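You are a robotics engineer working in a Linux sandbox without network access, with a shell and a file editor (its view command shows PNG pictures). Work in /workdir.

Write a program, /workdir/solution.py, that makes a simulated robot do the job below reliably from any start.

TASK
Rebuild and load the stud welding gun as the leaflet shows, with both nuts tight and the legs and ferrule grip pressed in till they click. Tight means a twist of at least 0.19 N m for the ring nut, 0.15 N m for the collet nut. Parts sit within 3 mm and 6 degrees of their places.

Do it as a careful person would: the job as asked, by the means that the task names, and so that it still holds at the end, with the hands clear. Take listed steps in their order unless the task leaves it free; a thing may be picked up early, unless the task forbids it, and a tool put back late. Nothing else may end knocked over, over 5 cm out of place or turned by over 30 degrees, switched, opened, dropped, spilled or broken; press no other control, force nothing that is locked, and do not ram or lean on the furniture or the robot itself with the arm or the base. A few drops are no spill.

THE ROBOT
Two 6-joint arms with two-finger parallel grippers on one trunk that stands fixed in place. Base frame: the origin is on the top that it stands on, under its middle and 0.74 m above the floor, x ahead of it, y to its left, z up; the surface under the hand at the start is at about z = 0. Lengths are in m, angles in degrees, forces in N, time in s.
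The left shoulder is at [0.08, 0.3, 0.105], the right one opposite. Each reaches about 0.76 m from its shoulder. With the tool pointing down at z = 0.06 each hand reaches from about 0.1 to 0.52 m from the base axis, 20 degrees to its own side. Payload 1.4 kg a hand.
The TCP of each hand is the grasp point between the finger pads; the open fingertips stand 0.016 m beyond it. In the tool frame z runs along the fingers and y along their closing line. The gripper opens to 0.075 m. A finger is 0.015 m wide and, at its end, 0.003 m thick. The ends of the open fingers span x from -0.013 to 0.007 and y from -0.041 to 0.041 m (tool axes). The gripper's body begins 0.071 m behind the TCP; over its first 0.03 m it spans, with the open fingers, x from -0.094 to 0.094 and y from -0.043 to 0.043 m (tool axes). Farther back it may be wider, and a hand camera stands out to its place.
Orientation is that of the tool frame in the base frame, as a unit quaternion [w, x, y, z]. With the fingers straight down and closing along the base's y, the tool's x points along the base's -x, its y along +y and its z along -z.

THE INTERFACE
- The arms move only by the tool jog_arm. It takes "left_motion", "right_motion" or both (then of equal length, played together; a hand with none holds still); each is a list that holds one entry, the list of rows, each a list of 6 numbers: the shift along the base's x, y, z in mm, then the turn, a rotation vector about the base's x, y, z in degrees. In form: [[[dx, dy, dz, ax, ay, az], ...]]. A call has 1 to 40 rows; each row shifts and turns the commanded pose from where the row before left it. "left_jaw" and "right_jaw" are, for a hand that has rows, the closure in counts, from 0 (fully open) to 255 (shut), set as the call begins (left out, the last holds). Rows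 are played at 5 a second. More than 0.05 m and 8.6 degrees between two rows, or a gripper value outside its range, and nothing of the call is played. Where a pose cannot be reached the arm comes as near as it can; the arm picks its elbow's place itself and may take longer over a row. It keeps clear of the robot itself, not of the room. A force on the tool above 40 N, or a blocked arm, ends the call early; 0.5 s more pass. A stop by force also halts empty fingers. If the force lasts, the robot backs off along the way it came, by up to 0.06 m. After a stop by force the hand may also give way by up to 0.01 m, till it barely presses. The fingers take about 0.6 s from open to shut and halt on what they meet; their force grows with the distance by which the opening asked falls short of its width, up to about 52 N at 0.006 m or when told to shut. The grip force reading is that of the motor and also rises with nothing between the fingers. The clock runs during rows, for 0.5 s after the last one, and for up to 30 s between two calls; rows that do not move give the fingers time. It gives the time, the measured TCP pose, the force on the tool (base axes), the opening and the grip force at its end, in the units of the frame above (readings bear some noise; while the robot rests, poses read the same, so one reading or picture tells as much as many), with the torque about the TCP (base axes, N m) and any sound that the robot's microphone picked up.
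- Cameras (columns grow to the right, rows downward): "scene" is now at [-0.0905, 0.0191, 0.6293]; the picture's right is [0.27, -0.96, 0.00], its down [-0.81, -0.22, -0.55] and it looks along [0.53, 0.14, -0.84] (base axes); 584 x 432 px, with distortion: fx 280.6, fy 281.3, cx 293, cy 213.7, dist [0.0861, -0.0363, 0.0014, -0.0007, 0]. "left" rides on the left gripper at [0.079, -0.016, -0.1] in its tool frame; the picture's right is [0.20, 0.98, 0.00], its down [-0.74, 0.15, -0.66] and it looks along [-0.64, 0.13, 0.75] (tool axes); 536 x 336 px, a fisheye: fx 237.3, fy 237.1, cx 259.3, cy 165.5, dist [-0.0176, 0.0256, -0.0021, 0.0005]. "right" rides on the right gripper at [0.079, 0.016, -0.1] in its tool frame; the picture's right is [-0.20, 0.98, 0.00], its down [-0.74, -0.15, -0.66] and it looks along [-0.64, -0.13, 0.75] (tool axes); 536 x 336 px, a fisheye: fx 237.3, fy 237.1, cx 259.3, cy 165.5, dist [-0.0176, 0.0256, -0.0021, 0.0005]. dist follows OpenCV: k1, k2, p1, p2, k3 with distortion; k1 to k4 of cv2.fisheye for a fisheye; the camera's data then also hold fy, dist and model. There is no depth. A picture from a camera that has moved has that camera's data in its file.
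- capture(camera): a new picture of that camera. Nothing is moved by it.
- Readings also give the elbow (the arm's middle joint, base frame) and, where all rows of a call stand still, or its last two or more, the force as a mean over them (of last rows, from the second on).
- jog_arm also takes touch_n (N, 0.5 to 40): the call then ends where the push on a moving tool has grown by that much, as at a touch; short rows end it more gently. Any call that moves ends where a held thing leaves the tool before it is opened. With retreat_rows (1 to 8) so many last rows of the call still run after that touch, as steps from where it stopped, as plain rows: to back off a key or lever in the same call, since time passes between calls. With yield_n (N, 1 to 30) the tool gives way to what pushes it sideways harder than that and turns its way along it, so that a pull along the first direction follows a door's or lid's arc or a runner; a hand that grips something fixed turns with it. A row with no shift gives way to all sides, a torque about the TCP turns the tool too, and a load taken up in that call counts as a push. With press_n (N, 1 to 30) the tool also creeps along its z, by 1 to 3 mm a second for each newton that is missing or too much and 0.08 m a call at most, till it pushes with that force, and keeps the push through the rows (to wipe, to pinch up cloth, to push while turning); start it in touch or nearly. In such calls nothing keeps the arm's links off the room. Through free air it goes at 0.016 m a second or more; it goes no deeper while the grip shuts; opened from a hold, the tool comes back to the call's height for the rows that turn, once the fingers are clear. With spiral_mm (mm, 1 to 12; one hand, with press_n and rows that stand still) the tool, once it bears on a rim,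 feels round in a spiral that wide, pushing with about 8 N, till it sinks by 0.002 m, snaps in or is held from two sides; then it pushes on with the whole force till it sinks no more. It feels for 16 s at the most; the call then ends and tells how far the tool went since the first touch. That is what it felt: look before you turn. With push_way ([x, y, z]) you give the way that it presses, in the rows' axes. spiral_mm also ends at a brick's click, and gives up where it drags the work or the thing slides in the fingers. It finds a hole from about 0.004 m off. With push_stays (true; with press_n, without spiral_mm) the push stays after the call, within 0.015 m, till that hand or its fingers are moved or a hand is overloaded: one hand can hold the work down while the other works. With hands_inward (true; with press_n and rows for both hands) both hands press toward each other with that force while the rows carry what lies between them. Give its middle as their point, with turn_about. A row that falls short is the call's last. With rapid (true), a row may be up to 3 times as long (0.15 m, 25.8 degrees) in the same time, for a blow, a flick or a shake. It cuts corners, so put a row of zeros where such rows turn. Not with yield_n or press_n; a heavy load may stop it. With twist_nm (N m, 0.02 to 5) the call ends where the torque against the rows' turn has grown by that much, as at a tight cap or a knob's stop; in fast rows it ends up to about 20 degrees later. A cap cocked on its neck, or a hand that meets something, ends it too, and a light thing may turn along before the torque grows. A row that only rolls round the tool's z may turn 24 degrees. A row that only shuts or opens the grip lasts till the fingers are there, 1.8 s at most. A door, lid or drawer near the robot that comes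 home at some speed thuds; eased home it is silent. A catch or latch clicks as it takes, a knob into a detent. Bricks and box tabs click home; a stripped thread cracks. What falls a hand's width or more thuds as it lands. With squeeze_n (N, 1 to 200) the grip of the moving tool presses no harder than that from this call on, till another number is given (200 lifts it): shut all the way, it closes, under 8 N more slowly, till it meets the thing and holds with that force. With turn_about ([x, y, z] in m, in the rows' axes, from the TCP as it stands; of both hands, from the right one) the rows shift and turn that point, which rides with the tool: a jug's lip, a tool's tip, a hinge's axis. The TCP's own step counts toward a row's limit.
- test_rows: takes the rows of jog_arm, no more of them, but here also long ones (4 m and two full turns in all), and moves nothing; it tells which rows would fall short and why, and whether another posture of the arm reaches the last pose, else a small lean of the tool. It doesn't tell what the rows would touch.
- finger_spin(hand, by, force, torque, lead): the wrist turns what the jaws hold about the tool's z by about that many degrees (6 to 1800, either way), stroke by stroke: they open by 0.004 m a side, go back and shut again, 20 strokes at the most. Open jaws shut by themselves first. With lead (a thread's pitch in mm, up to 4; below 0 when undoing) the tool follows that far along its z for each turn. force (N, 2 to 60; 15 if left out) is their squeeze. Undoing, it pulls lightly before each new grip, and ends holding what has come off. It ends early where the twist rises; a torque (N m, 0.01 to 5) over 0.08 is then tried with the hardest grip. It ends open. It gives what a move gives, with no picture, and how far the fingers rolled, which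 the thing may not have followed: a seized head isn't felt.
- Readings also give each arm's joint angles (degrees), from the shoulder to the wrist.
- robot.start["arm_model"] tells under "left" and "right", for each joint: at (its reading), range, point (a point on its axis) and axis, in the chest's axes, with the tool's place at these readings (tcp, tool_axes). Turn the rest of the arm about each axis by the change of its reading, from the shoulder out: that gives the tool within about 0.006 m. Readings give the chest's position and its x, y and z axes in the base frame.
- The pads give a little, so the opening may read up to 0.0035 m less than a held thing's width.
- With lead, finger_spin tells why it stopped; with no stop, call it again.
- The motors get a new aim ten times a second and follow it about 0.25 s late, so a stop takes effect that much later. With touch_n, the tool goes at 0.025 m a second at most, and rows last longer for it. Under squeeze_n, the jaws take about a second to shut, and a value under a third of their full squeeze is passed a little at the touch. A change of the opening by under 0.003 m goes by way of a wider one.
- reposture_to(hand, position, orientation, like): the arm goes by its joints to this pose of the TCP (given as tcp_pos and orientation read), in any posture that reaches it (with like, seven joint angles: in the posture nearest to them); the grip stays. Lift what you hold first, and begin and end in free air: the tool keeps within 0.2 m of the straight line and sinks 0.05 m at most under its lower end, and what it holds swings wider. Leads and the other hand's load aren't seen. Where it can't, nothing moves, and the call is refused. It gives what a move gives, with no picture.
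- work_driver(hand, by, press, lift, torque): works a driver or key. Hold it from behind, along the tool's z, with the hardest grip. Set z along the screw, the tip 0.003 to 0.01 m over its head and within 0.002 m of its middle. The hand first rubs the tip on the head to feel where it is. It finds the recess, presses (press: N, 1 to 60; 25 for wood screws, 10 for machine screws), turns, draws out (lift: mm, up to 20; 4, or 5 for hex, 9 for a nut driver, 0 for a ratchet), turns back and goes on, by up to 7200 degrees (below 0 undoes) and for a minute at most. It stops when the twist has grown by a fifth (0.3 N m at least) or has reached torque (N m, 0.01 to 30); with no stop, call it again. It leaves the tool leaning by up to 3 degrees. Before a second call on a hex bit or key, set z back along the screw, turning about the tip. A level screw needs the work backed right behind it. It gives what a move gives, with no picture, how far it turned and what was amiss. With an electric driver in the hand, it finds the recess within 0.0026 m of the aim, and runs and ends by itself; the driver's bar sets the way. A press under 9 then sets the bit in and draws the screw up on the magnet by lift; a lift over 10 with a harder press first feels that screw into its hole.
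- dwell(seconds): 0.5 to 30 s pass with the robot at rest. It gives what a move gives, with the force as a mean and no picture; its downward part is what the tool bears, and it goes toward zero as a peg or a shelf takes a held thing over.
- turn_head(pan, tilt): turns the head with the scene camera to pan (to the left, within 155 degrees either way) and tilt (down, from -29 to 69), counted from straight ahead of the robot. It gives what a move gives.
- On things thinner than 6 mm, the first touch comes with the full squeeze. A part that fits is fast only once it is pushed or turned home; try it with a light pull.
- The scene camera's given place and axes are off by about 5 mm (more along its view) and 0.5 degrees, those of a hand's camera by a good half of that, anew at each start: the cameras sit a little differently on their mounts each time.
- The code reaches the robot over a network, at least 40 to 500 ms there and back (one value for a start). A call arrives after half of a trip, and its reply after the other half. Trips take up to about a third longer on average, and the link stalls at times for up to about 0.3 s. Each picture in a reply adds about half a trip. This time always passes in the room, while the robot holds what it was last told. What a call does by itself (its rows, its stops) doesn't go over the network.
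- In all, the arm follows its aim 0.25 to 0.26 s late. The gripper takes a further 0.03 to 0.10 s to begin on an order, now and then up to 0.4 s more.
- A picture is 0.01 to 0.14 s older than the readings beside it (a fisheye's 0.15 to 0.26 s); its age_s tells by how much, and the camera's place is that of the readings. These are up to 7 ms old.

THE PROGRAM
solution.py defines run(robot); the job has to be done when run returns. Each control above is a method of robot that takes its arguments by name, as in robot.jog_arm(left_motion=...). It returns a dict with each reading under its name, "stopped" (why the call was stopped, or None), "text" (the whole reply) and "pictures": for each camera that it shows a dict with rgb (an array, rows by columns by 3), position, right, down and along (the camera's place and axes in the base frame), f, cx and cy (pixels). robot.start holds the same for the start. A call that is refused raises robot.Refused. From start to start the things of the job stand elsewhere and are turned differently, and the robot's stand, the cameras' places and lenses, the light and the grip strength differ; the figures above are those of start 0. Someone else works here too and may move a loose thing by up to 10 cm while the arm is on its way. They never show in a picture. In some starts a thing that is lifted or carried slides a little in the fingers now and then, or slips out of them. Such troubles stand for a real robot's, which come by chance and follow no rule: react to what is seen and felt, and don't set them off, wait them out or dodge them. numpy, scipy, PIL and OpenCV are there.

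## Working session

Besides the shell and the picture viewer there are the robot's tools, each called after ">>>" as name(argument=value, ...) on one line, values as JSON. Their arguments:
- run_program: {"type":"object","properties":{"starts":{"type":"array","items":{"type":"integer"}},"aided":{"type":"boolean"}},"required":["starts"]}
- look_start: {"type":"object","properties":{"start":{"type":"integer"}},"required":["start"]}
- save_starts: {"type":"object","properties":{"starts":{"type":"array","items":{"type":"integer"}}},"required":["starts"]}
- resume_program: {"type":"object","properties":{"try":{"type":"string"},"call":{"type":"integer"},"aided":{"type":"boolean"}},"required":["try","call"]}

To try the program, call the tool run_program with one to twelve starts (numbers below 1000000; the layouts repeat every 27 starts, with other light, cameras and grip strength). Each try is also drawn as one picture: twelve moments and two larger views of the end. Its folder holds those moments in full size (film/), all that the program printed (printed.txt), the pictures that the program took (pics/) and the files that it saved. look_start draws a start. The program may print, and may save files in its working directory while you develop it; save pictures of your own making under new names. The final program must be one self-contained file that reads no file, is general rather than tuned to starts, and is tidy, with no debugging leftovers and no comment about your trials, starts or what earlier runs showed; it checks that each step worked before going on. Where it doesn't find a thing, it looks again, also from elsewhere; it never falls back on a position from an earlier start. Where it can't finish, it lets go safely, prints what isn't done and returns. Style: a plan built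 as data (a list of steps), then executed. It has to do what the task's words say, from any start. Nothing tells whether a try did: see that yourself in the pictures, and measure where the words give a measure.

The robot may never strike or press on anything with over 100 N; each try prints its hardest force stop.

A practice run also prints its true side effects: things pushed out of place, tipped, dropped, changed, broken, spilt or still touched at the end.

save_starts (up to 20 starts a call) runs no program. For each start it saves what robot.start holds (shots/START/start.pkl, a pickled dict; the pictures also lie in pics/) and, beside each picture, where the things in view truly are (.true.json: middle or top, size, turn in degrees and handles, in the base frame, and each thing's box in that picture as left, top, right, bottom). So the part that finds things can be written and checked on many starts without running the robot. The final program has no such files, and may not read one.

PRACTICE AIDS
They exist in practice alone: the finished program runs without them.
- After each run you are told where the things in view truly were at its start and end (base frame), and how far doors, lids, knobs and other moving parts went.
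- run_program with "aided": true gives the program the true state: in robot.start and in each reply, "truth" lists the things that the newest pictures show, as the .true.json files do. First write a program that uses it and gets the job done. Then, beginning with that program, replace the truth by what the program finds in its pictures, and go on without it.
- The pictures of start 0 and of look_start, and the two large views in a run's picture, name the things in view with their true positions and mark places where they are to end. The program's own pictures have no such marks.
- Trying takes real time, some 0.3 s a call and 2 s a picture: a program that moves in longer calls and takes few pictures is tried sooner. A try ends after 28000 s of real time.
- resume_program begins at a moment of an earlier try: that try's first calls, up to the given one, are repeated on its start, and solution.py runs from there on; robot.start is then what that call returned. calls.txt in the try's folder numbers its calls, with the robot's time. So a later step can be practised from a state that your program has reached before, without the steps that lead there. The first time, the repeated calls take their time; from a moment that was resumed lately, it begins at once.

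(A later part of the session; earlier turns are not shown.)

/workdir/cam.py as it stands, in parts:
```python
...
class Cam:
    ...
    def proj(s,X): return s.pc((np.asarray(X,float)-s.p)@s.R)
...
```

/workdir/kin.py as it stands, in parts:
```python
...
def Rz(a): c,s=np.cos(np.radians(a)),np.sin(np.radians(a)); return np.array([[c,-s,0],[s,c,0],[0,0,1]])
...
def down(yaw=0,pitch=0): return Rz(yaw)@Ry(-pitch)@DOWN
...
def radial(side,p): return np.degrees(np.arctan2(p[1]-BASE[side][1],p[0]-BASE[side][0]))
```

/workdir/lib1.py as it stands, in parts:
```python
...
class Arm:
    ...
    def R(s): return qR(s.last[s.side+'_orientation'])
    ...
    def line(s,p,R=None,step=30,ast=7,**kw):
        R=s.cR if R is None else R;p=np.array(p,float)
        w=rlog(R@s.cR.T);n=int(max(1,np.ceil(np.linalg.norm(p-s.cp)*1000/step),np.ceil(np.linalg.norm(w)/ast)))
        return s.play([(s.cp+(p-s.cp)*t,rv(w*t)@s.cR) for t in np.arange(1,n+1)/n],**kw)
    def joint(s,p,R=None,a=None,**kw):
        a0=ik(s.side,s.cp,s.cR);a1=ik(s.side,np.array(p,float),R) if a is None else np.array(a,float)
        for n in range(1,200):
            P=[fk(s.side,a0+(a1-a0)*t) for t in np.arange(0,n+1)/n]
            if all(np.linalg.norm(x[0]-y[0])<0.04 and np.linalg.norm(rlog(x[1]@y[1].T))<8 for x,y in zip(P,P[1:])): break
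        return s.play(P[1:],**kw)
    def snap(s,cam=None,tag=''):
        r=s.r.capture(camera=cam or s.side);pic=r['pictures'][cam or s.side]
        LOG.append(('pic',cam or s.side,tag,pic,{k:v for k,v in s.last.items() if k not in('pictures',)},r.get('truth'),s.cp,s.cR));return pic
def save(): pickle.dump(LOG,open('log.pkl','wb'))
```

```bash
cd /workdir; cut -c1-220 $(ls -d runs/*/ | tail -1)printed.txt | head -85
```

```text
l t 1.2 cmd [0.3924 0.2955 0.1183] err [ 0.  -0.2  0. ] [0. 0. 0.] dq [-0.03  0.   -0.   -0.   -0.    0.03] F [-0.1, -0.6, 0.2] T [-0.06, 0.01, 0.0] w 0.0749 0.1  {'left_mean force': [0.1, -0.04, 0.11], 'right_mean force
l t 2.8 cmd [0.33  0.295 0.16 ] err [ 1.7 -0.2  0.5] [-0.3  0.3 -0.3] dq [ 0.16  0.65 -0.74  0.38 -0.42 -0.34] F [2.3, 0.4, 0.7] T [-0.01, 0.01, -0.04] w 0.0749 0.1  {'left_mean force': [1.31, 0.29, 1.65], 'right_mean fo
l t 3.6 cmd [0.332 0.295 0.16 ] err [-0.3 -0.2  0.5] [-0.3  0.4 -0.3] dq [ 0.16  0.33 -0.45  0.53 -0.42 -0.33] F [0.9, 0.7, -0.2] T [-0.02, 0.0, -0.06] w 0.0749 0.1  
l t 4.4 cmd [0.334 0.295 0.16 ] err [-2.2 -0.2  0.6] [-0.3  0.4 -0.3] dq [ 0.15 -0.08 -0.09  0.58 -0.42 -0.33] F [-1.0, 1.2, -0.1] T [-0.01, -0.01, -0.05] w 0.0749 0.0  
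l t 5.2 cmd [0.336 0.295 0.16 ] err [-4.  -0.3  0.3] [-0.3  0.4 -0.3] dq [ 0.12 -0.48  0.35  0.53 -0.41 -0.3 ] F [-0.5, 0.1, 0.0] T [-0.02, 0.04, -0.06] w 0.0749 0.1  
l t 6.0 cmd [0.338 0.295 0.16 ] err [-4.8 -0.3 -1.4] [-0.3  0.7 -0.3] dq [ 0.12 -0.39  0.63  0.5  -0.41 -0.3 ] F [-2.2, 0.4, -1.6] T [0.01, 0.04, -0.04] w 0.0749 0.1  
l t 6.8 cmd [0.34  0.295 0.16 ] err [-3.7 -0.4 -0.8] [-0.3  0.6 -0.2] dq [ 0.11 -0.24  0.36  0.5  -0.39 -0.18] F [-1.3, -0.4, -0.5] T [-0.01, 0.0, -0.02] w 0.0749 0.1  
l t 7.6 cmd [0.338 0.295 0.16 ] err [-1.7 -0.5 -0.9] [-0.3  0.6 -0.3] dq [ 0.09  0.19 -0.02  0.46 -0.4  -0.27] F [0.6, 0.2, -0.5] T [0.0, 0.05, -0.05] w 0.0749 0.2  
l t 8.4 cmd [0.336 0.295 0.16 ] err [ 0.2 -0.2 -0.9] [-0.3  0.6 -0.2] dq [ 0.17  0.6  -0.41  0.44 -0.41 -0.23] F [1.4, 0.5, 1.1] T [-0.03, 0.0, -0.02] w 0.0749 0.2  
l t 9.2 cmd [0.334 0.295 0.16 ] err [ 1.8 -0.4 -0.4] [-0.3  0.6 -0.2] dq [ 0.13  0.96 -0.87  0.53 -0.4  -0.2 ] F [2.5, -0.3, 1.4] T [-0.03, 0.01, -0.01] w 0.0749 0.1  
l t 10.0 cmd [0.332 0.295 0.16 ] err [ 0.9 -0.2 -0.9] [-0.3  0.6 -0.2] dq [ 0.17  0.75 -0.54  0.42 -0.41 -0.24] F [1.9, -0.4, 1.8] T [0.0, 0.05, -0.05] w 0.0749 0.0  
l t 10.9 cmd [0.33  0.295 0.16 ] err [ 2.1 -0.4  0. ] [-0.3  0.4 -0.3] dq [ 0.12  0.83 -0.8   0.37 -0.41 -0.3 ] F [2.0, -0.1, 1.7] T [-0.03, 0.03, -0.01] w 0.0749 0.0  
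l t 11.8 cmd [0.328 0.295 0.16 ] err [ 2.5 -0.6  0.1] [-0.3  0.3 -0.2] dq [ 0.09  0.81 -0.79  0.27 -0.38 -0.16] F [1.6, 0.7, 0.6] T [0.0, -0.02, -0.04] w 0.0749 0.1  
l t 12.6 cmd [0.326 0.295 0.16 ] err [ 2.9 -0.6  0.1] [-0.3  0.3 -0.2] dq [ 0.1   0.9  -0.87  0.26 -0.39 -0.16] F [2.3, 0.4, 1.4] T [-0.01, -0.03, -0.02] w 0.0749 0.0  
l t 13.4 cmd [0.324 0.295 0.16 ] err [ 2.8 -0.6 -0.3] [-0.3  0.4 -0.2] dq [ 0.1   0.97 -0.84  0.27 -0.39 -0.16] F [2.4, 1.5, 1.6] T [-0.02, -0.01, 0.01] w 0.0749 0.0  
l t 14.2 cmd [0.322 0.295 0.16 ] err [ 3.  -0.8  0.5] [-0.3  0.2 -0.3] dq [ 0.04  0.83 -0.87  0.22 -0.38 -0.22] F [2.4, 0.8, 2.7] T [-0.04, -0.03, -0.02] w 0.0749 0.1  
l t 15.1 cmd [0.32  0.295 0.16 ] err [ 4.2 -0.7  0.6] [-0.3  0.1 -0.3] dq [ 0.07  0.98 -1.02  0.1  -0.39 -0.25] F [3.2, 0.8, 1.1] T [-0.04, -0.01, -0.05] w 0.0749 0.0  
l t 15.9 cmd [0.322 0.295 0.16 ] err [ 2.1 -0.6  0.5] [-0.4  0.1 -0.2] dq [ 0.17  0.53 -0.59  0.12 -0.51 -0.21] F [0.4, -0.4, 1.1] T [-0.03, 0.01, -0.02] w 0.0749 0.1  
l t 16.7 cmd [0.324 0.295 0.16 ] err [ 0.2 -0.5  0.6] [-0.4  0.1 -0.2] dq [ 0.18  0.12 -0.25  0.19 -0.52 -0.23] F [0.0, 0.0, -0.3] T [-0.04, -0.01, 0.0] w 0.0749 0.1  
l t 17.5 cmd [0.326 0.295 0.16 ] err [-1.8 -0.8  0.6] [-0.3  0.1 -0.2] dq [ 0.03 -0.31  0.14  0.23 -0.37 -0.1 ] F [-1.8, 0.6, -1.5] T [-0.01, 0.0, 0.01] w 0.0749 0.1  
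l t 18.3 cmd [0.328 0.295 0.16 ] err [-3.2 -1.1 -0.9] [-0.3  0.5 -0.2] dq [-0.03 -0.23  0.38  0.37 -0.36 -0.04] F [-2.4, 0.8, -0.3] T [0.0, 0.02, -0.07] w 0.0749 0.1  
l t 19.1 cmd [0.33  0.295 0.16 ] err [-3.5 -1.  -1.8] [-0.3  0.7 -0.3] dq [-0.02 -0.11  0.46  0.39 -0.38 -0.16] F [-0.9, 0.0, -1.5] T [-0.03, 0.0, 0.01] w 0.0749 0.0  
l t 19.9 cmd [0.33  0.297 0.16 ] err [-3.5 -2.3 -1.6] [-0.3  0.7 -0. ] dq [-0.28 -0.11  0.41  0.44 -0.28  0.31] F [-1.9, 0.0, -0.7] T [-0.03, 0.0, 0.0] w 0.0749 0.1  
l t 20.7 cmd [0.33  0.299 0.16 ] err [-3.3 -3.  -1.3] [-0.2  0.7 -0. ] dq [-0.5  -0.05  0.29  0.51 -0.11  0.51] F [-2.1, 0.2, -0.6] T [-0.03, -0.02, 0.02] w 0.0749 0.1  
l t 21.5 cmd [0.33  0.301 0.16 ] err [-3.  -2.4 -1.4] [-0.1  0.7  0.2] dq [-0.42  0.01  0.26  0.48  0.02  0.65] F [-1.3, -0.1, -1.4] T [-0.03, 0.0, 0.03] w 0.0749 0.1  
l t 22.3 cmd [0.33  0.303 0.16 ] err [-2.5 -2.9 -0.9] [-0.1  0.6  0.1] dq [-0.53  0.02  0.14  0.47  0.04  0.64] F [-1.8, -0.7, -1.0] T [0.01, 0.03, 0.01] w 0.0749 0.1  
l t 23.1 cmd [0.33  0.305 0.16 ] err [-2.4 -2.1 -1. ] [-0.   0.6  0.1] dq [-0.44  0.03  0.15  0.45  0.13  0.53] F [-0.9, -0.1, -0.6] T [0.0, 0.0, 0.01] w 0.0749 0.0  
l t 23.9 cmd [0.33  0.303 0.16 ] err [-2.3 -0.7 -1. ] [-0.   0.6 -0. ] dq [-0.15  0.06  0.13  0.45  0.04  0.14] F [-1.3, 0.8, -1.4] T [0.0, 0.01, 0.0] w 0.0749 0.1  
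l t 24.7 cmd [0.33  0.301 0.16 ] err [-2.3  0.7 -0.8] [-0.   0.6 -0. ] dq [ 0.15  0.07  0.07  0.49 -0.03 -0.15] F [-0.9, 0.9, -0.5] T [-0.01, 0.01, -0.02] w 0.0749 0.1  
l t 25.5 cmd [0.33  0.299 0.16 ] err [-2.1  0.6 -0.9] [-0.1  0.5 -0.1] dq [ 0.19  0.    0.16  0.35 -0.18 -0.28] F [0.2, 0.9, -0.9] T [-0.03, 0.04, -0.02] w 0.0749 0.1  
l t 26.3 cmd [0.33  0.297 0.16 ] err [-2.4  1.5 -1. ] [-0.2  0.5 -0.1] dq [ 0.45 -0.07  0.25  0.34 -0.36 -0.52] F [-0.1, 1.4, -0.4] T [-0.01, 0.01, -0.03] w 0.0749 0.1  
l t 27.1 cmd [0.33  0.295 0.16 ] err [-2.3  0.3 -0.9] [-0.3  0.5 -0. ] dq [ 0.28 -0.05  0.21  0.35 -0.42 -0.22] F [0.3, 0.9, -0.1] T [-0.05, 0.03, -0.05] w 0.0749 0.0  
l t 27.9 cmd [0.33  0.293 0.16 ] err [-2.4 -0.3 -0.6] [-0.4  0.5 -0.2] dq [ 0.21 -0.06  0.16  0.42 -0.54 -0.26] F [-1.1, 0.9, -1.0] T [0.0, 0.0, -0.05] w 0.0749 0.0  
l t 28.7 cmd [0.33  0.291 0.16 ] err [-2.5  0.1 -0.8] [-0.4  0.5 -0.2] dq [ 0.3  -0.09  0.23  0.37 -0.56 -0.34] F [-0.3, 0.7, 0.5] T [-0.01, -0.03, 0.01] w 0.0749 0.0  
l t 29.5 cmd [0.33  0.289 0.16 ] err [-2.3  1.4 -0.9] [-0.4  0.5 -0.2] dq [ 0.57 -0.06  0.23  0.34 -0.63 -0.61] F [0.3, 0.6, 0.3] T [-0.04, 0.04, -0.04] w 0.0749 0.1  
l t 30.4 cmd [0.33  0.287 0.16 ] err [-2.   0.6 -0.7] [-0.3  0.4 -0. ] dq [ 0.34 -0.09  0.22  0.27 -0.44 -0.28] F [0.1, 0.7, 0.3] T [0.01, -0.01, -0.03] w 0.0749 0.1  
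l t 31.2 cmd [0.33  0.285 0.16 ] err [-2.3  1.3 -0.7] [-0.5  0.5 -0.1] dq [ 0.56 -0.07  0.19  0.37 -0.62 -0.48] F [-1.1, 1.8, -2.1] T [-0.04, 0.01, -0.03] w 0.0749 0.0  
l t 32.0 cmd [0.33  0.287 0.16 ] err [-2.2 -0.4 -0.7] [-0.5  0.4 -0.1] dq [ 0.2  -0.13  0.25  0.26 -0.52 -0.13] F [-1.4, 0.2, -0.9] T [-0.06, 0.02, 0.01] w 0.0749 0.1  
l t 32.8 cmd [0.33  0.289 0.16 ] err [-2.1 -1.3 -0.6] [-0.5  0.4  0.1] dq [ 0.02 -0.1   0.2   0.29 -0.46  0.16] F [0.0, 0.0, -0.2] T [-0.01, 0.02, 0.02] w 0.0749 0.0  
l t 33.6 cmd [0.33  0.291 0.16 ] err [-2.  -1.7 -0.7] [-0.4  0.4  0.1] dq [-0.14 -0.07  0.2   0.27 -0.3   0.3 ] F [-1.2, 0.6, 0.0] T [-0.06, -0.02, 0.03] w 0.0749 0.0  
l t 34.4 cmd [0.33  0.293 0.16 ] err [-1.9 -2.2 -0.7] [-0.4  0.4  0.2] dq [-0.24 -0.05  0.18  0.27 -0.26  0.5 ] F [-1.0, -0.9, -1.2] T [0.0, -0.06, 0.05] w 0.0749 0.1  
l t 35.2 cmd [0.33  0.295 0.16 ] err [-1.9 -2.1 -0.7] [-0.2  0.4  0.3] dq [-0.35 -0.04  0.17  0.28  0.01  0.69] F [-1.2, -0.6, -0.2] T [0.01, 0.01, 0.05] w 0.0749 0.0  
l t 36.0 cmd [0.33  0.295 0.162] err [-1.1 -1.7 -1.1] [-0.3  0.2  0.2] dq [-0.2  -0.1   0.33 -0.05 -0.15  0.45] F [-1.9, -0.8, -2.9] T [-0.04, -0.02, 0.03] w 0.0749 0.0  
l t 36.8 cmd [0.33  0.295 0.164] err [-1.  -1.8 -1.5] [-0.3  0.1  0.2] dq [-0.22 -0.2   0.52 -0.26 -0.14  0.47] F [-1.4, -0.6, -2.8] T [0.02, -0.03, 0.04] w 0.0749 0.2  
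l t 37.6 cmd [0.33  0.295 0.166] err [-1.1 -1.8 -1.3] [-0.3  0.1  0.2] dq [-0.22 -0.22  0.49 -0.21 -0.14  0.47] F [-1.9, -0.9, -1.2] T [-0.02, -0.04, 0.0] w 0.0749 0.0  
l t 38.4 cmd [0.33  0.295 0.168] err [-0.5 -1.7 -0.9] [-0.1 -0.1  0.2] dq [-0.27 -0.19  0.39 -0.26 -0.01  0.51] F [-1.7, -1.5, -2.4] T [-0.02, -0.03, 0.01] w 0.0749 0.0  
l t 39.2 cmd [0.33  0.295 0.17 ] err [-1.3 -1.6 -2.2] [-0.1  0.2  0.2] dq [-0.25 -0.19  0.67 -0.3  -0.02  0.49] F [-1.9, 0.2, -1.6] T [0.02, -0.04, 0.06] w 0.0749 0.1  
l t 40.0 cmd [0.33  0.295 0.168] err [-1.3 -1.6 -0.3] [-0.1  0.1  0.2] dq [-0.25 -0.22  0.27  0.02 -0.02  0.49] F [0.2, -1.0, -0.4] T [-0.02, 0.04, 0.01] w 0.0749 0.0  
l t 40.8 cmd [0.33  0.295 0.166] err [-1.2 -1.5  1.7] [-0.1  0.1  0.2] dq [-0.23 -0.13 -0.28  0.47 -0.03  0.47] F [0.8, -0.8, -0.2] T [0.0, 0.03, 0.03] w 0.0749 0.0  
l t 41.6 cmd [0.33  0.295 0.164] err [ 0.5 -1.7  3.7] [-0.1 -0.2  0.2] dq [-0.27  0.08 -0.91  0.66 -0.01  0.5 ] F [-0.1, -0.6, 0.7] T [0.0, 0.03, 0.03] w 0.0749 0.1  
l t 42.4 cmd [0.33  0.295 0.162] err [ 0.  -1.6  3.3] [-0.1 -0.1  0.2] dq [-0.25  0.06 -0.81  0.69 -0.02  0.48] F [0.2, -1.4, 1.5] T [0.0, 0.04, 0.05] w 0.0749 0.1  
l t 43.2 cmd [0.33  0.295 0.16 ] err [ 0.1 -1.5  3.8] [-0.1 -0.1  0.2] dq [-0.23  0.09 -0.95  0.8  -0.02  0.46] F [1.4, -0.1, 1.0] T [-0.03, 0.03, -0.01] w 0.0749 0.1  
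l t 44.0 cmd [0.33  0.295 0.158] err [ 0.2 -1.5  3.1] [-0.1 -0.1  0.2] dq [-0.23  0.08 -0.78  0.64 -0.02  0.46] F [2.6, -0.9, 3.4] T [0.01, 0.04, 0.05] w 0.0749 0.0  
l t 44.8 cmd [0.33  0.295 0.156] err [ 0.4 -1.4  2.4] [-0.1  0.1  0.2] dq [-0.2   0.22 -0.76  0.6  -0.03  0.44] F [2.0, -0.8, 1.1] T [-0.01, 0.05, -0.02] w 0.0749 0.0  
l t 45.6 cmd [0.33  0.295 0.154] err [ 0.3 -1.8  2. ] [-0.1  0.2  0.2] dq [-0.29  0.29 -0.74  0.63 -0.01  0.52] F [0.1, -0.3, 0.5] T [0.01, 0.03, 0.05] w 0.0749 0.1  
l t 46.4 cmd [0.33  0.295 0.152] err [ 0.8 -2.   2. ] [-0.1  0.1  0.2] dq [-0.33  0.29 -0.73  0.51 -0.    0.56] F [1.6, -1.3, 0.8] T [-0.02, 0.05, 0.02] w 0.0749 0.0  
l t 47.2 cmd [0.33  0.295 0.15 ] err [-0.3 -1.4  0.6] [-0.2  0.4  0.1] dq [-0.14  0.33 -0.47  0.55 -0.19  0.28] F [1.4, 0.2, 1.3] T [0.03, 0.04, 0.07] w 0.0749 0.1  
l t 48.0 cmd [0.33  0.295 0.152] err [-0.3 -1.5 -1.4] [-0.2  0.4  0.1] dq [-0.16  0.28  0.03  0.09 -0.18  0.3 ] F [0.1, -0.2, 1.8] T [0.0, 0.01, 0.04] w 0.0749 0.1  
l t 48.8 cmd [0.33  0.295 0.154] err [-1.1 -1.9 -3.4] [-0.1  0.7  0.1] dq [-0.32  0.38  0.37 -0.   -0.04  0.44] F [-0.7, 0.0, -1.1] T [0.02, -0.02, 0.07] w 0.0749 0.1  
l t 49.6 cmd [0.33  0.295 0.156] err [-1.5 -1.4 -4.5] [-0.1  0.7  0.1] dq [-0.21  0.26  0.73 -0.25 -0.06  0.34] F [-1.1, -1.4, -1.2] T [-0.01, -0.03, 0.03] w 0.0749 0.1  
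l t 50.4 cmd [0.33  0.295 0.158] err [-1.5 -1.5 -4.9] [-0.1  0.6  0.1] dq [-0.23  0.14  0.95 -0.45 -0.05  0.36] F [-0.6, 0.0, -1.2] T [0.03, -0.03, 0.0] w 0.0749 0.0  
l t 51.2 cmd [0.33  0.295 0.16 ] err [-1.2 -1.4 -4.2] [-0.1  0.5  0.2] dq [-0.2   0.11  0.82 -0.41 -0.04  0.44] F [-1.7, -0.2, -1.2] T [-0.01, -0.01, -0.01] w 0.0749 0.0  
l t 53.4 cmd [0.38  0.1   0.155] err [-1.4  1.1  0.6] [-0.3  0.   0.1] dq [ 0.13 -0.54  0.61 -0.19 -0.22  0.04] F [-2.5, 2.2, -1.8] T [-0.03, 0.01, 0.01] w 0.0749 0.0  {'left_mean force': [-3.59, 2.25, -2.71], 'right_mea
l t 54.8 cmd [0.38  0.1   0.125] err [ 0.8 -0.7  5.6] [-0.6 -0.5  0.1] dq [ 0.1  -0.41 -0.67  0.34 -0.27  0.08] F [-0.3, 1.0, 2.2] T [-0.1, 0.08, -0.01] w 0.0749 0.0  {'left_mean force': [2.14, -1.21, 4.57], 'right_mean 
l t 56.3 cmd [0.38  0.1   0.125] err [ 3.8 -1.8  8.1] [-1.3 -2.4  0.2] dq [ 0.01 -1.6   0.27 -1.37  0.18  0.16] F [-1.5, 1.2, 2.2] T [-0.1, 0.07, 0.05] w 0.0748 0.0  {'left_mean force': [-1.11, 1.22, 1.59], 'right_mean f
l t 58.3 cmd [0.38  0.1   0.125] err [-11.8   3.6   6.8] [ 0.7  2.3 -1.4] dq [-0.24 -0.32 -1.01  3.57 -0.75 -1.07] F [0.6, -0.1, 5.5] T [-0.12, 0.11, -0.09] w 0.0748 0.0  {'left_mean force': [1.19, -0.33, 5.61], 'right_m
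l t 60.2 cmd [0.38  0.1   0.125] err [2.7 1.4 2. ] [-0.  -1.5 -0.6] dq [ 0.05 -0.89  0.74 -1.22  0.65 -0.66] F [-1.9, 2.2, -2.2] T [0.0, -0.04, -0.07] w 0.0749 0.0  {'left_mean force': [-2.94, 2.34, -1.74], 'right_mean f
l t 63.8 cmd [0.38  0.1   0.125] err [ 16.  -10.8   2.1] [-2.6 -3.1  1.3] dq [ 0.16  0.57 -1.19 -3.51 -0.22  1.17] F [5.3, -3.4, 2.3] T [0.01, 0.04, 0.11] w 0.0748 0.0  {'left_mean force': [5.16, -3.55, 2.16], 'right_mea
l t 65.7 cmd [0.38  0.1   0.125] err [ 17.9 -11.1   2.3] [-2.5 -3.7  0.8] dq [ 0.11  0.52 -1.11 -3.99  0.09  0.68] F [2.6, -2.4, 1.1] T [-0.05, -0.03, 0.1] w 0.0749 0.1  {'left_mean force': [3.54, -2.47, 1.06], 'right_me
l t 68.7 cmd [0.38  0.1   0.125] err [ 3.1  1.  -0.2] [ 0.9 -0.  -0.1] dq [ 0.04  0.84 -1.02  0.63  0.64 -0.5 ] F [3.4, -1.2, 1.5] T [0.08, 0.04, 0.01] w 0.075 0.1  {'left_mean force': [2.49, -0.49, 0.92], 'right_mean fo
l t 70.2 cmd [0.38  0.1   0.165] err [ 0.4  2.  -5.9] [1.1 0.3 0.2] dq [-0.07  0.46  0.58 -0.23  0.77 -0.16] F [0.4, 0.2, -0.4] T [0.01, -0.04, 0.0] w 0.075 0.1  {'left_mean force': [-0.4, 0.94, -1.47], 'right_mean force
l t 72.2 cmd [0.38  0.1   0.165] err [-2.1  1.2  0.2] [-0.2 -0.  -0.4] dq [ 0.07 -0.71  0.8  -0.31 -0.34 -0.39] F [-1.6, 2.7, -1.6] T [-0.02, 0.01, -0.04] w 0.075 0.0  {'left_mean force': [-1.91, 2.3, -2.02], 'right_mean
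l t 74.9 cmd [0.38  0.1   0.165] err [-1.5 -0.5 -0.2] [0.3 0.1 0.4] dq [-0.33 -0.08  0.07  0.11  0.49  0.59] F [0.7, -0.8, 0.7] T [0.04, 0.08, 0.03] w 0.075 0.1  {'left_mean force': [0.95, -1.03, 1.57], 'right_mean force
l t 77.1 cmd [0.35  0.1   0.155] err [ 0.8 -0.1 -0.2] [ 0.1  0.3 -0.4] dq [ 0.21  0.38 -0.41  0.3  -0.41 -0.41] F [1.6, -0.8, 1.9] T [0.04, 0.03, -0.03] w 0.075 0.1  {'left_mean force': [2.45, -1.04, 1.82], 'right_mean f
l t 79.0 cmd [0.34  0.1   0.145] err [ 2.1 -2.6  7.5] [-1.  -0.7 -0.4] dq [ 0.14 -0.39 -0.89 -0.07 -0.5  -0.34] F [0.3, 1.7, -0.3] T [-0.01, 0.04, -0.07] w 0.075 0.2  {'left_mean force': [0.45, 0.58, 0.91], 'right_mean f
l t 81.4 cmd [0.34  0.12  0.175] err [-1.7  0.7 -1.1] [-0.1 -0.5  0.2] dq [-0.18 -0.86  1.27 -0.84  0.32  0.27] F [-1.4, 2.2, -1.9] T [-0.03, -0.04, 0.01] w 0.075 0.1  {'left_mean force': [-2.69, 1.27, -2.22], 'right_mea
l t 83.1 cmd [0.41  0.08  0.175] err [-1.  -0.2  1.2] [-0.1 -0.6  0.3] dq [-0.2  -0.77  0.93 -0.71  0.37  0.4 ] F [-2.5, 1.1, -1.8] T [0.01, 0.01, 0.03] w 0.075 0.0  {'left_mean force': [-3.52, 1.82, -2.59], 'right_mean 
l t 84.7 cmd [0.38  0.06  0.145] err [ 1.9  0.1 -2.7] [-0.2  0.5 -0.2] dq [ 0.4   0.58 -0.23 -0.06 -0.65 -0.44] F [1.1, -1.1, 0.3] T [-0.04, -0.01, -0.04] w 0.075 0.0  {'left_mean force': [2.57, -1.35, 0.88], 'right_mean
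l t 86.4 cmd [0.38  0.14  0.145] err [-2.1 -1.9 -1.1] [0.6 0.4 0.4] dq [-0.65  0.38 -0.3   0.56  0.71  0.84] F [1.8, -0.5, 1.2] T [0.0, 0.03, 0.06] w 0.075 0.1  {'left_mean force': [2.76, -1.48, 1.33], 'right_mean force'
l t 88.2 cmd [0.3  0.22 0.18] err [ 3.2 -6.   0.7] [-0.3 -0.5 -0.8] dq [-0.94  0.55 -0.51 -0.61 -0.07  0.22] F [2.8, -0.2, 1.6] T [0.01, -0.03, -0.04] w 0.075 0.1  
l t 89.5 cmd [0.35  0.269 0.14 ] err [-5.  -0.7 -2. ] [0.2 0.5 0.1] dq [-0.31 -0.66  1.17 -0.04  0.22  0.41] F [-0.4, -0.2, -0.9] T [0.04, 0.01, 0.03] w 0.075 0.1  
l t 90.9 cmd [0.35  0.269 0.085] err [-0.3 -1.   3.3] [ 0.1 -0.7  0.1] dq [-0.23 -0.77  0.1  -0.    0.15  0.37] F [0.4, -0.4, 0.9] T [-0.01, 0.01, -0.03] w 0.075 0.0  {'left_mean force': [-0.43, -0.61, 0.51], 'right_mean
l t 92.6 cmd [0.35  0.269 0.085] err [ 1.1 -1.2 -1.6] [-0.1  0.3  0. ] dq [-0.16  0.58 -0.22 -0.09 -0.04  0.21] F [2.2, 0.0, 1.4] T [0.01, 0.04, -0.01] w 0.075 0.0  {'left_mean force': [2.54, -0.48, 0.76], 'right_mean fo
l t 93.8 cmd [0.35  0.269 0.14 ] err [-2.8 -0.8 -2.7] [0.1 0.  0. ] dq [-0.25 -0.61  1.28 -0.65  0.12  0.24] F [-3.4, -0.4, -2.3] T [-0.02, -0.07, 0.0] w 0.075 0.0  
l t 94.8 cmd [0.306 0.285 0.14 ] err [ 5.4 -2.4  0.7] [-0.  -0.7 -0.2] dq [-0.46  0.58 -0.69 -0.57  0.05  0.26] F [1.7, -1.0, 1.5] T [-0.05, -0.02, -0.01] w 0.075 0.0  
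```

```bash
cd /workdir; grep -o "cmd.\{25\}\|hand out of reach.*" runs/005_start6/printed.txt | grep -B1 reach | cut -c1-200 | head -20; cat > view.py <<'EOF'
import pickle,cv2,numpy as np,glob,sys
def last(): return sorted(glob.glob('/workdir/runs/*/'))[-1]
def load(run=None): return pickle.load(open((run or last())+'/log.pkl','rb'))
def sheet(ims,cols,path='/workdir/tmp/a.png',labels=None):
    ims=[np.ascontiguousarray(i) for i in ims]
    h=max(i.shape[0] for i in ims);w=max(i.shape[1] for i in ims)
    out=np.zeros((h*((len(ims)+cols-1)//cols),w*cols,3),np.uint8)
    for k,i in enumerate(ims):
        i=i.copy()
        if labels is not None: cv2.putText(i,str(labels[k]),(4,16),0,0.5,(0,255,0),1)
        out[k//cols*h:k//cols*h+i.shape[0],k%cols*w:k%cols*w+i.shape[1]]=i
    cv2.imwrite(path,out[:,:,::-1])
def up(im,s): return cv2.resize(np.ascontiguousarray(im),None,fx=s,fy=s,interpolation=cv2.INTER_CUBIC)
EOF
python3 -c "
from view import *
P=[x for x in load() if x[0]=='pic']
print(len(P))
sheet([p[3]['rgb'][::-1,::-1] for p in P[:12]],3,labels=range(12))
sheet([p[3]['rgb'][::-1,::-1] for p in P[17:29]],3,'tmp/b.png',labels=range(17,29))
"
```

```text
cmd [0.191 0.169 0.042] err 
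hand out of reach, approached as far as the arm can': "row 3 (row 3: the arm would meet the robot's body; short by 0.006 m and 6.0 degrees)"}
--
cmd [ 0.248 -0.117  0.083] e
hand out of reach, approached as far as the arm can': 'row 3 (row 3: the arm would meet the other arm; short by 0.019 m and 5.0 degrees)'}
--
cmd [ 0.248 -0.117  0.19 ] e
hand out of reach, approached as far as the arm can': 'row 3 (row 3: the arm would meet the other arm; short by 0.007 m and 0.0 degrees)'}
cmd [ 0.257 -0.071  0.19 ] e
hand out of reach, approached as far as the arm can': 'row 2 (row 2: the arm would meet the other arm; short by 0.02 m and 2.0 degrees)'}
cmd [ 0.257 -0.071  0.065] e
hand out of reach, approached as far as the arm can': 'row 1 (row 1: the arm would meet the other arm; short by 0.019 m and 4.0 degrees)'}
--
cmd [ 0.257 -0.071  0.19 ] e
hand out of reach, approached as far as the arm can': 'row 1 (row 1: the arm would meet the other arm; short by 0.012 m and 0.0 degrees)'}
35
```

View /workdir/tmp/a.png

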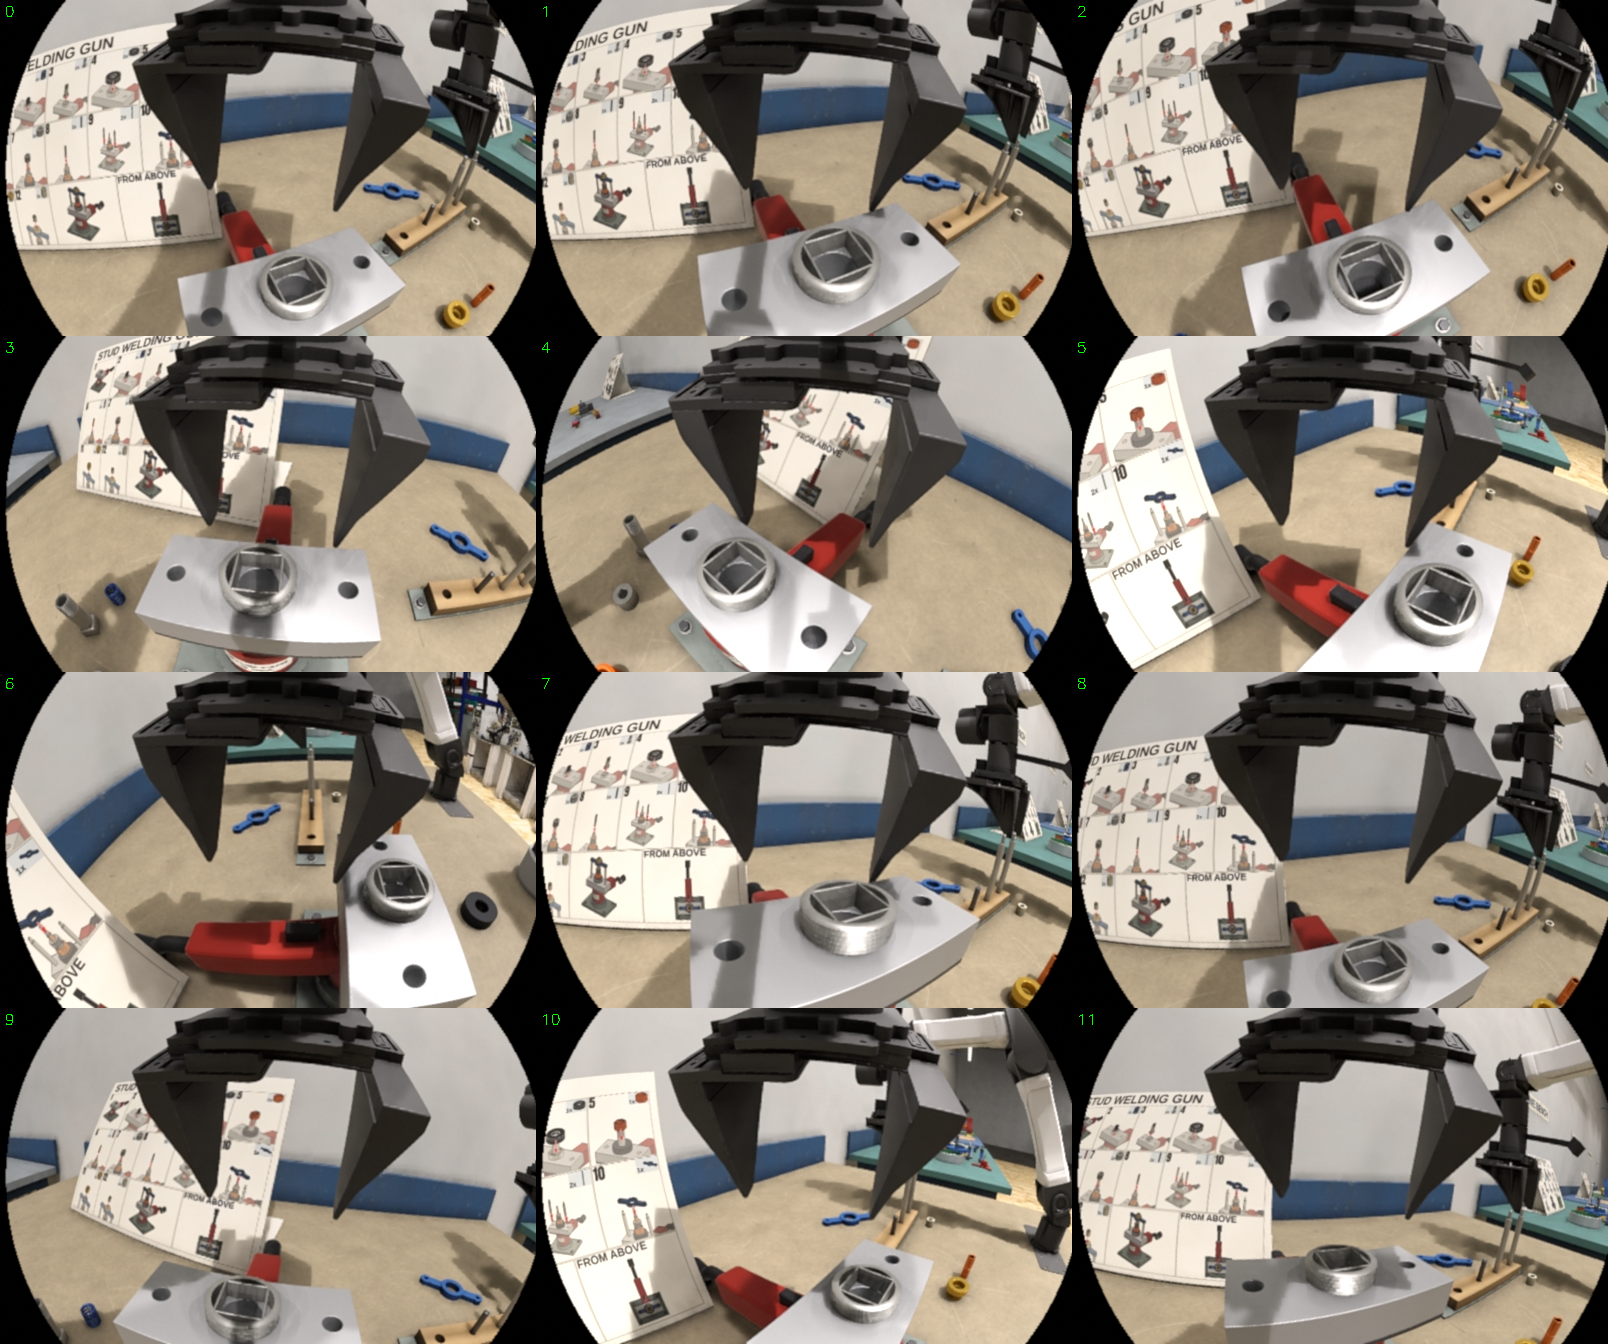

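View /workdir/tmp/b.png

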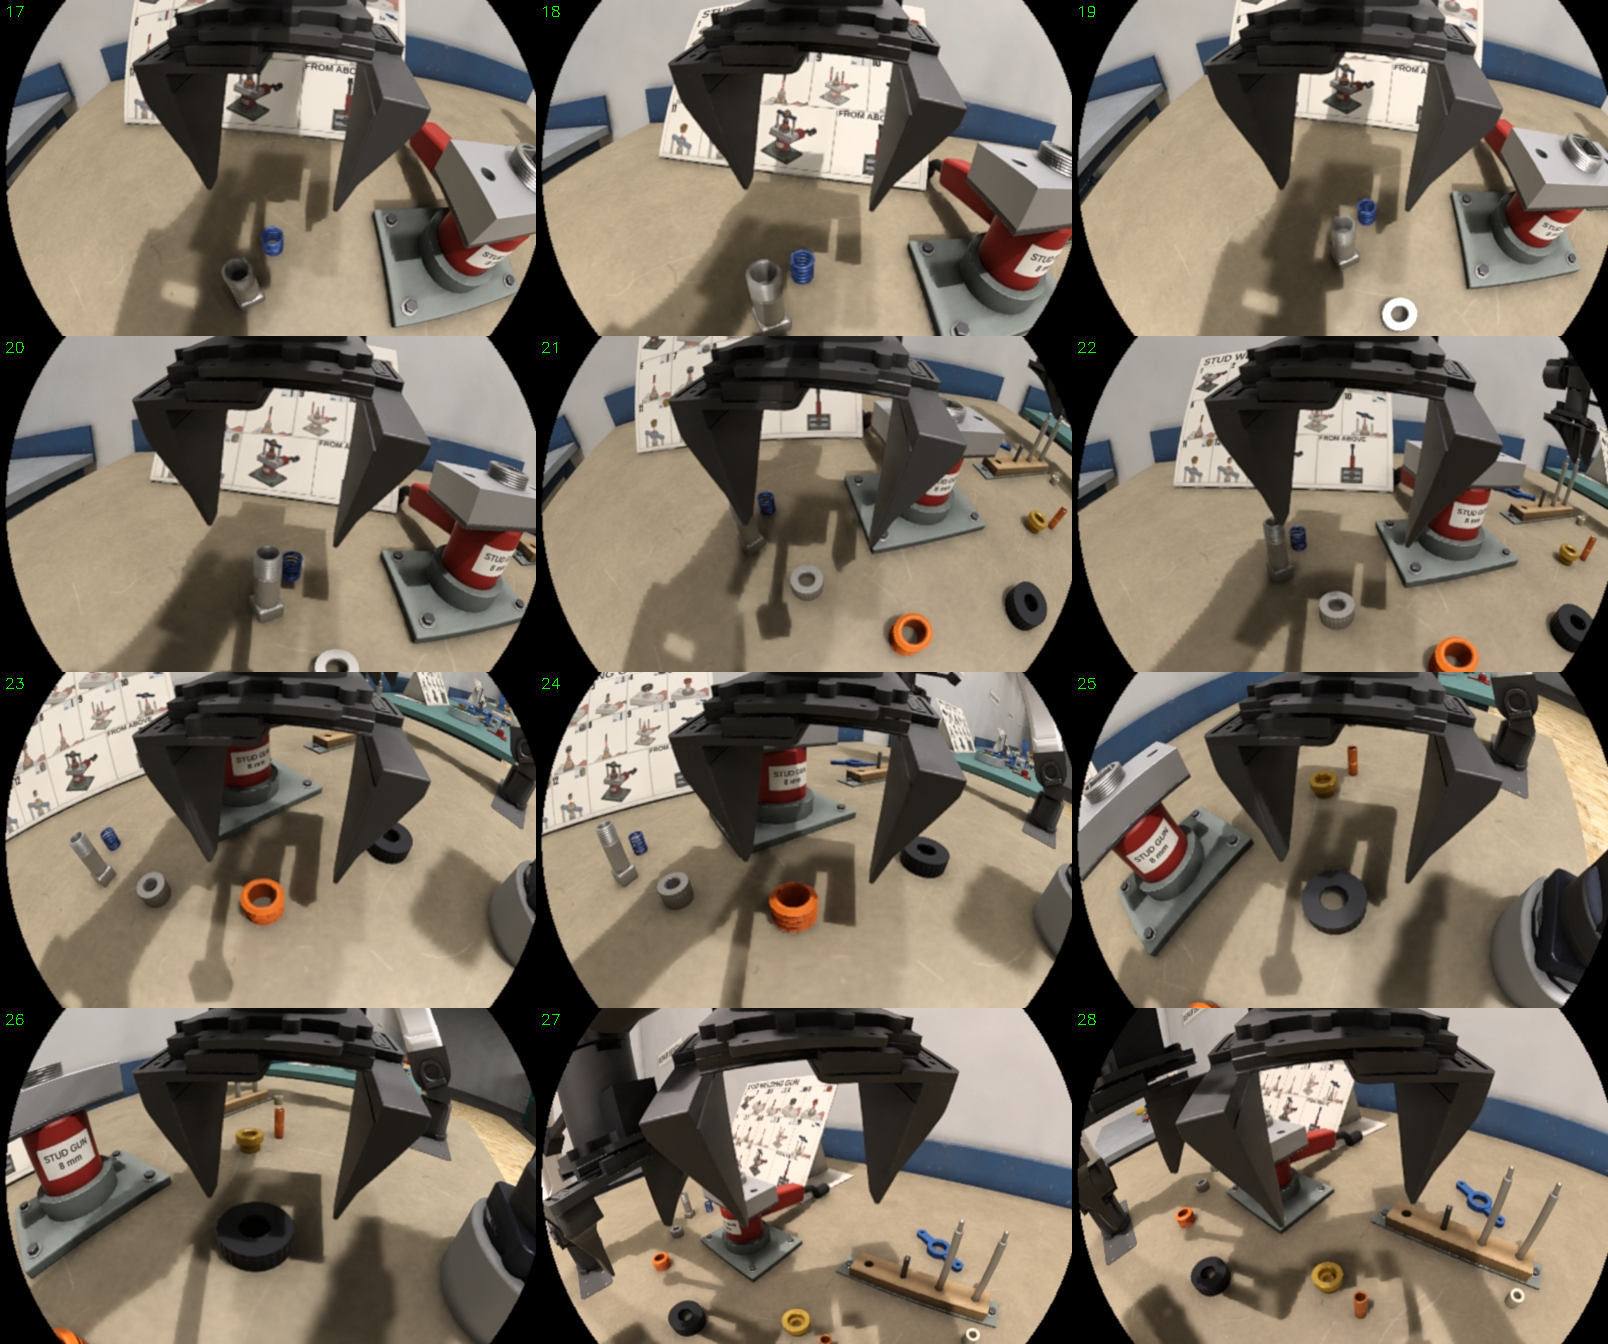

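```bash
cd /workdir; cat > tmp/t.py <<'EOF'
import sys;sys.path.insert(0,'/workdir')
from kin import *;from cam import *
import pickle
from scipy.optimize import least_squares
# rough triangulation in the rack frame from hand-picked points of the zoomed sheet
org={1:(293,181),6:(272,188),7:(314,201),8:(293,164),21:(291,232),3:(296,170)}
off={1:(0,0),6:(550,0),7:(1100,0),8:(0,550),21:(550,550),3:(1100,550)}
pts={'holeL':{1:(155,297),6:(724,323),7:(1270,285),8:(162,853),21:(801,929),3:(1259,763)},
'holeR':{1:(354,293),6:(894,331),7:(1435,320),8:(343,865),21:(955,820),3:(1331,862)},
'blkFL':{1:(123,350),6:(695,366),7:(1233,319),8:(131,899),21:(818,990),3:(1213,768)},
'blkFR':{1:(387,346),6:(920,375),7:(1456,366),8:(371,911),21:(1018,848),3:(1310,899)},
'blkBL':{1:(127,252),6:(709,283),7:(1265,244),8:(143,810),21:(741,905),3:(1287,732)},
'blkBR':{1:(381,247),6:(923,292),7:(1469,286),8:(374,824),21:(937,769),3:(1386,860)},
'boss':{1:(255,283),6:(809,314),7:(1353,289),8:(252,847),21:(880,860),3:(1296,797)},
'scrFL':{1:(139,491),6:(713,485),7:(1229,440),8:(140,1029),3:(1207,882)},
'scrFR':{1:(378,485),6:(919,496),7:(1429,487),8:(357,1042),3:(1287,1010)},
'scrBR':{6:(928,385),21:(1014,966),3:(1405,966)},
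'baseFR':{1:(405,513),6:(944,520),7:(1447,517),8:(380,1068),3:(1284,1038)},
'hanL':{1:(225,167),6:(821,213),7:(1381,194),8:(250,739),21:(693,774),3:(1474,786)},
'cab':{1:(251,108),6:(858,168),7:(1421,152),8:(285,686),21:(630,708),3:(1580,800)},
}
C={}
for s in org:
  d=pickle.load(open(f'shots/{s}/start.pkl','rb'));c=Cam(d['pictures']['scene'])
  T=json.load(open(f'shots/{s}/pics/000_scene.true.json'))['things'];st=[t for t in T if 'weld stud' in t['name']][0]
  C[s]=(c,np.array(st['centre'])*[1,1,0],Rz(st['yaw']+90))
for n,o in pts.items():
  def f(X): return np.concatenate([C[s][0].proj(C[s][1]+C[s][2]@X)-((np.array(u)-off[s]+.5)/5-.5+org[s]-[55,60]) for s,u in o.items()])
  r=least_squares(f,[0,.24,.05]);print(n,r.x,r.fun.round(1))
EOF
python3 tmp/t.py
```

```text
holeL [-0.0495  0.2902  0.1141] [ 1.7  3.  -2.3 -3.5 -0.6  0.3  0.4 -0.   0.3  0.   1.   0.1]
holeR [-0.0509  0.1976  0.1164] [ 0.9  3.1 -2.4 -3.8 -0.3  0.5  0.4 -0.4  0.6 -0.1  0.9  0.5]
blkFL [-0.0762  0.303   0.1103] [ 2.4  2.4 -2.6 -3.7 -0.6  0.7  0.4 -0.3 -0.1  0.3  0.5  0.4]
blkFR [-0.076   0.1822  0.1113] [ 1.3  2.2 -2.4 -3.8 -0.9  1.1  0.4 -0.  -0.1 -1.  -0.1  1.3]
blkBL [-0.0227  0.3033  0.1151] [ 2.1  3.1 -2.6 -3.5 -1.4  0.1  0.4 -0.   0.5 -0.3  1.3  0.2]
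blkBR [-0.0229  0.1837  0.1165] [ 0.7  3.1 -2.4 -3.7  0.   0.6  0.1 -0.4  0.7 -0.3  0.9  0.5]
boss [-0.0493  0.2436  0.1246] [ 1.2  2.6 -2.5 -3.5 -0.5  0.6  0.5 -0.5  0.4  0.1  0.7  0.7]
scrFL [-0.092   0.3047  0.0128] [ 1.5  1.8 -2.  -3.2 -1.   0.8  0.7 -0.2  0.3  0.6]
scrFR [-0.0952  0.1821  0.0194] [ 1.1  2.1 -2.1 -3.8 -0.5  1.2  0.7 -0.2  0.1  0.7]
scrBR [-0.0509  0.1758  0.0174] [ -0.9   6.4  -7.9 -13.  -10.    5.6]
baseFR [-0.106   0.1682  0.0109] [ 1.1  1.7 -2.6 -3.8 -0.4  1.1  0.8 -0.2 -0.2  1.3]
hanL [0.0884 0.2577 0.0575] [ 1.9  3.2 -2.6 -3.1 -1.   0.2  0.4 -0.1  0.3 -0.3  1.  -0.1]
cab [0.1746 0.2441 0.0176] [ 1.4  3.6 -2.6 -3.6 -0.3  0.3 -0.   0.2  1.1  0.2  1.9 -0.9]
```

```bash
cd /workdir; cat > solution.py <<'EOF'
import sys
sys.path.insert(0,'/workdir')
from lib1 import *
def run(robot):
    L=Arm(robot,'left');R=Arm(robot,'right')
    q=dict(quiet=True)
    L.joint([0.36,0.3,0.22],down(0,25),**q);R.joint([0.36,-0.3,0.22],down(0,25),**q)
    L.joint([0.2,0.6,0.14],down(65,0),**q);R.joint([0.2,-0.6,0.14],down(-65,0),**q)
    L.snap('scene','scene')
    for A in (L,R):
        for j in (0,50,100,150,200,230,255):
            A.line(A.cp,jaw=j,pad=4,**q);A.snap(tag='jaw');print(j,A.last[A.side+'_width'])
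        A.line(A.cp,jaw=0,pad=1,**q)
    T={t['name']:np.array(t['centre']) for t in robot.start['truth']}
    def tour(A,names):
      for n in names:
        p=T[n];yaw=radial(A.side,p);top=p[2]*2
        A.joint(p*[1,1,0]+[0,0,0.19],down(yaw,20),**q)
        for dy,pitch,h,fw in ((0,0,0.025,0.02),(0,0,0.025,-0.0),(0,15,0.025,0.03),(0,30,0.025,0.03),(25,30,0.025,0.02),(-25,20,0.025,0.02)):
            A.line(p*[1,1,0]+Rz(yaw+dy)@[fw,0,top+h],down(yaw+dy,pitch),pad=1,**q);A.snap(tag=n)
        A.line(p*[1,1,0]+[0,0,0.19],down(yaw,20),**q)
    tour(L,['gun piston','plunge spring','dust bellows','collet nut'])
    L.joint([0.2,0.6,0.18],down(65,20),**q)
    tour(R,['ferrule grip','foot plate','ceramic ferrule','stud collet'])
    save()
EOF
cat shots/22/pics/000_scene.true.json | python3 -c "
import json,sys
for t in json.load(sys.stdin)['things']: print(t['name'],t['centre'])"
```

```text
plunge spring [0.201, 0.368, 0.011]
gun piston [0.344, 0.344, 0.029]
dust bellows [0.21, 0.175, 0.011]
stud collet [0.317, -0.297, 0.019]
long weld stud [0.38, -0.145, 0.029]
foot plate [0.125, 0.015, 0.006]
ceramic ferrule [0.199, -0.002, 0.008]
ring nut [0.486, -0.035, 0.008]
collet nut [0.283, 0.301, 0.008]
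gun leg [0.38, -0.195, 0.063]
gun leg [0.38, -0.245, 0.063]
ferrule grip [0.256, -0.078, 0.01]
leaflet [0.643, 0.436, 0.133]
```

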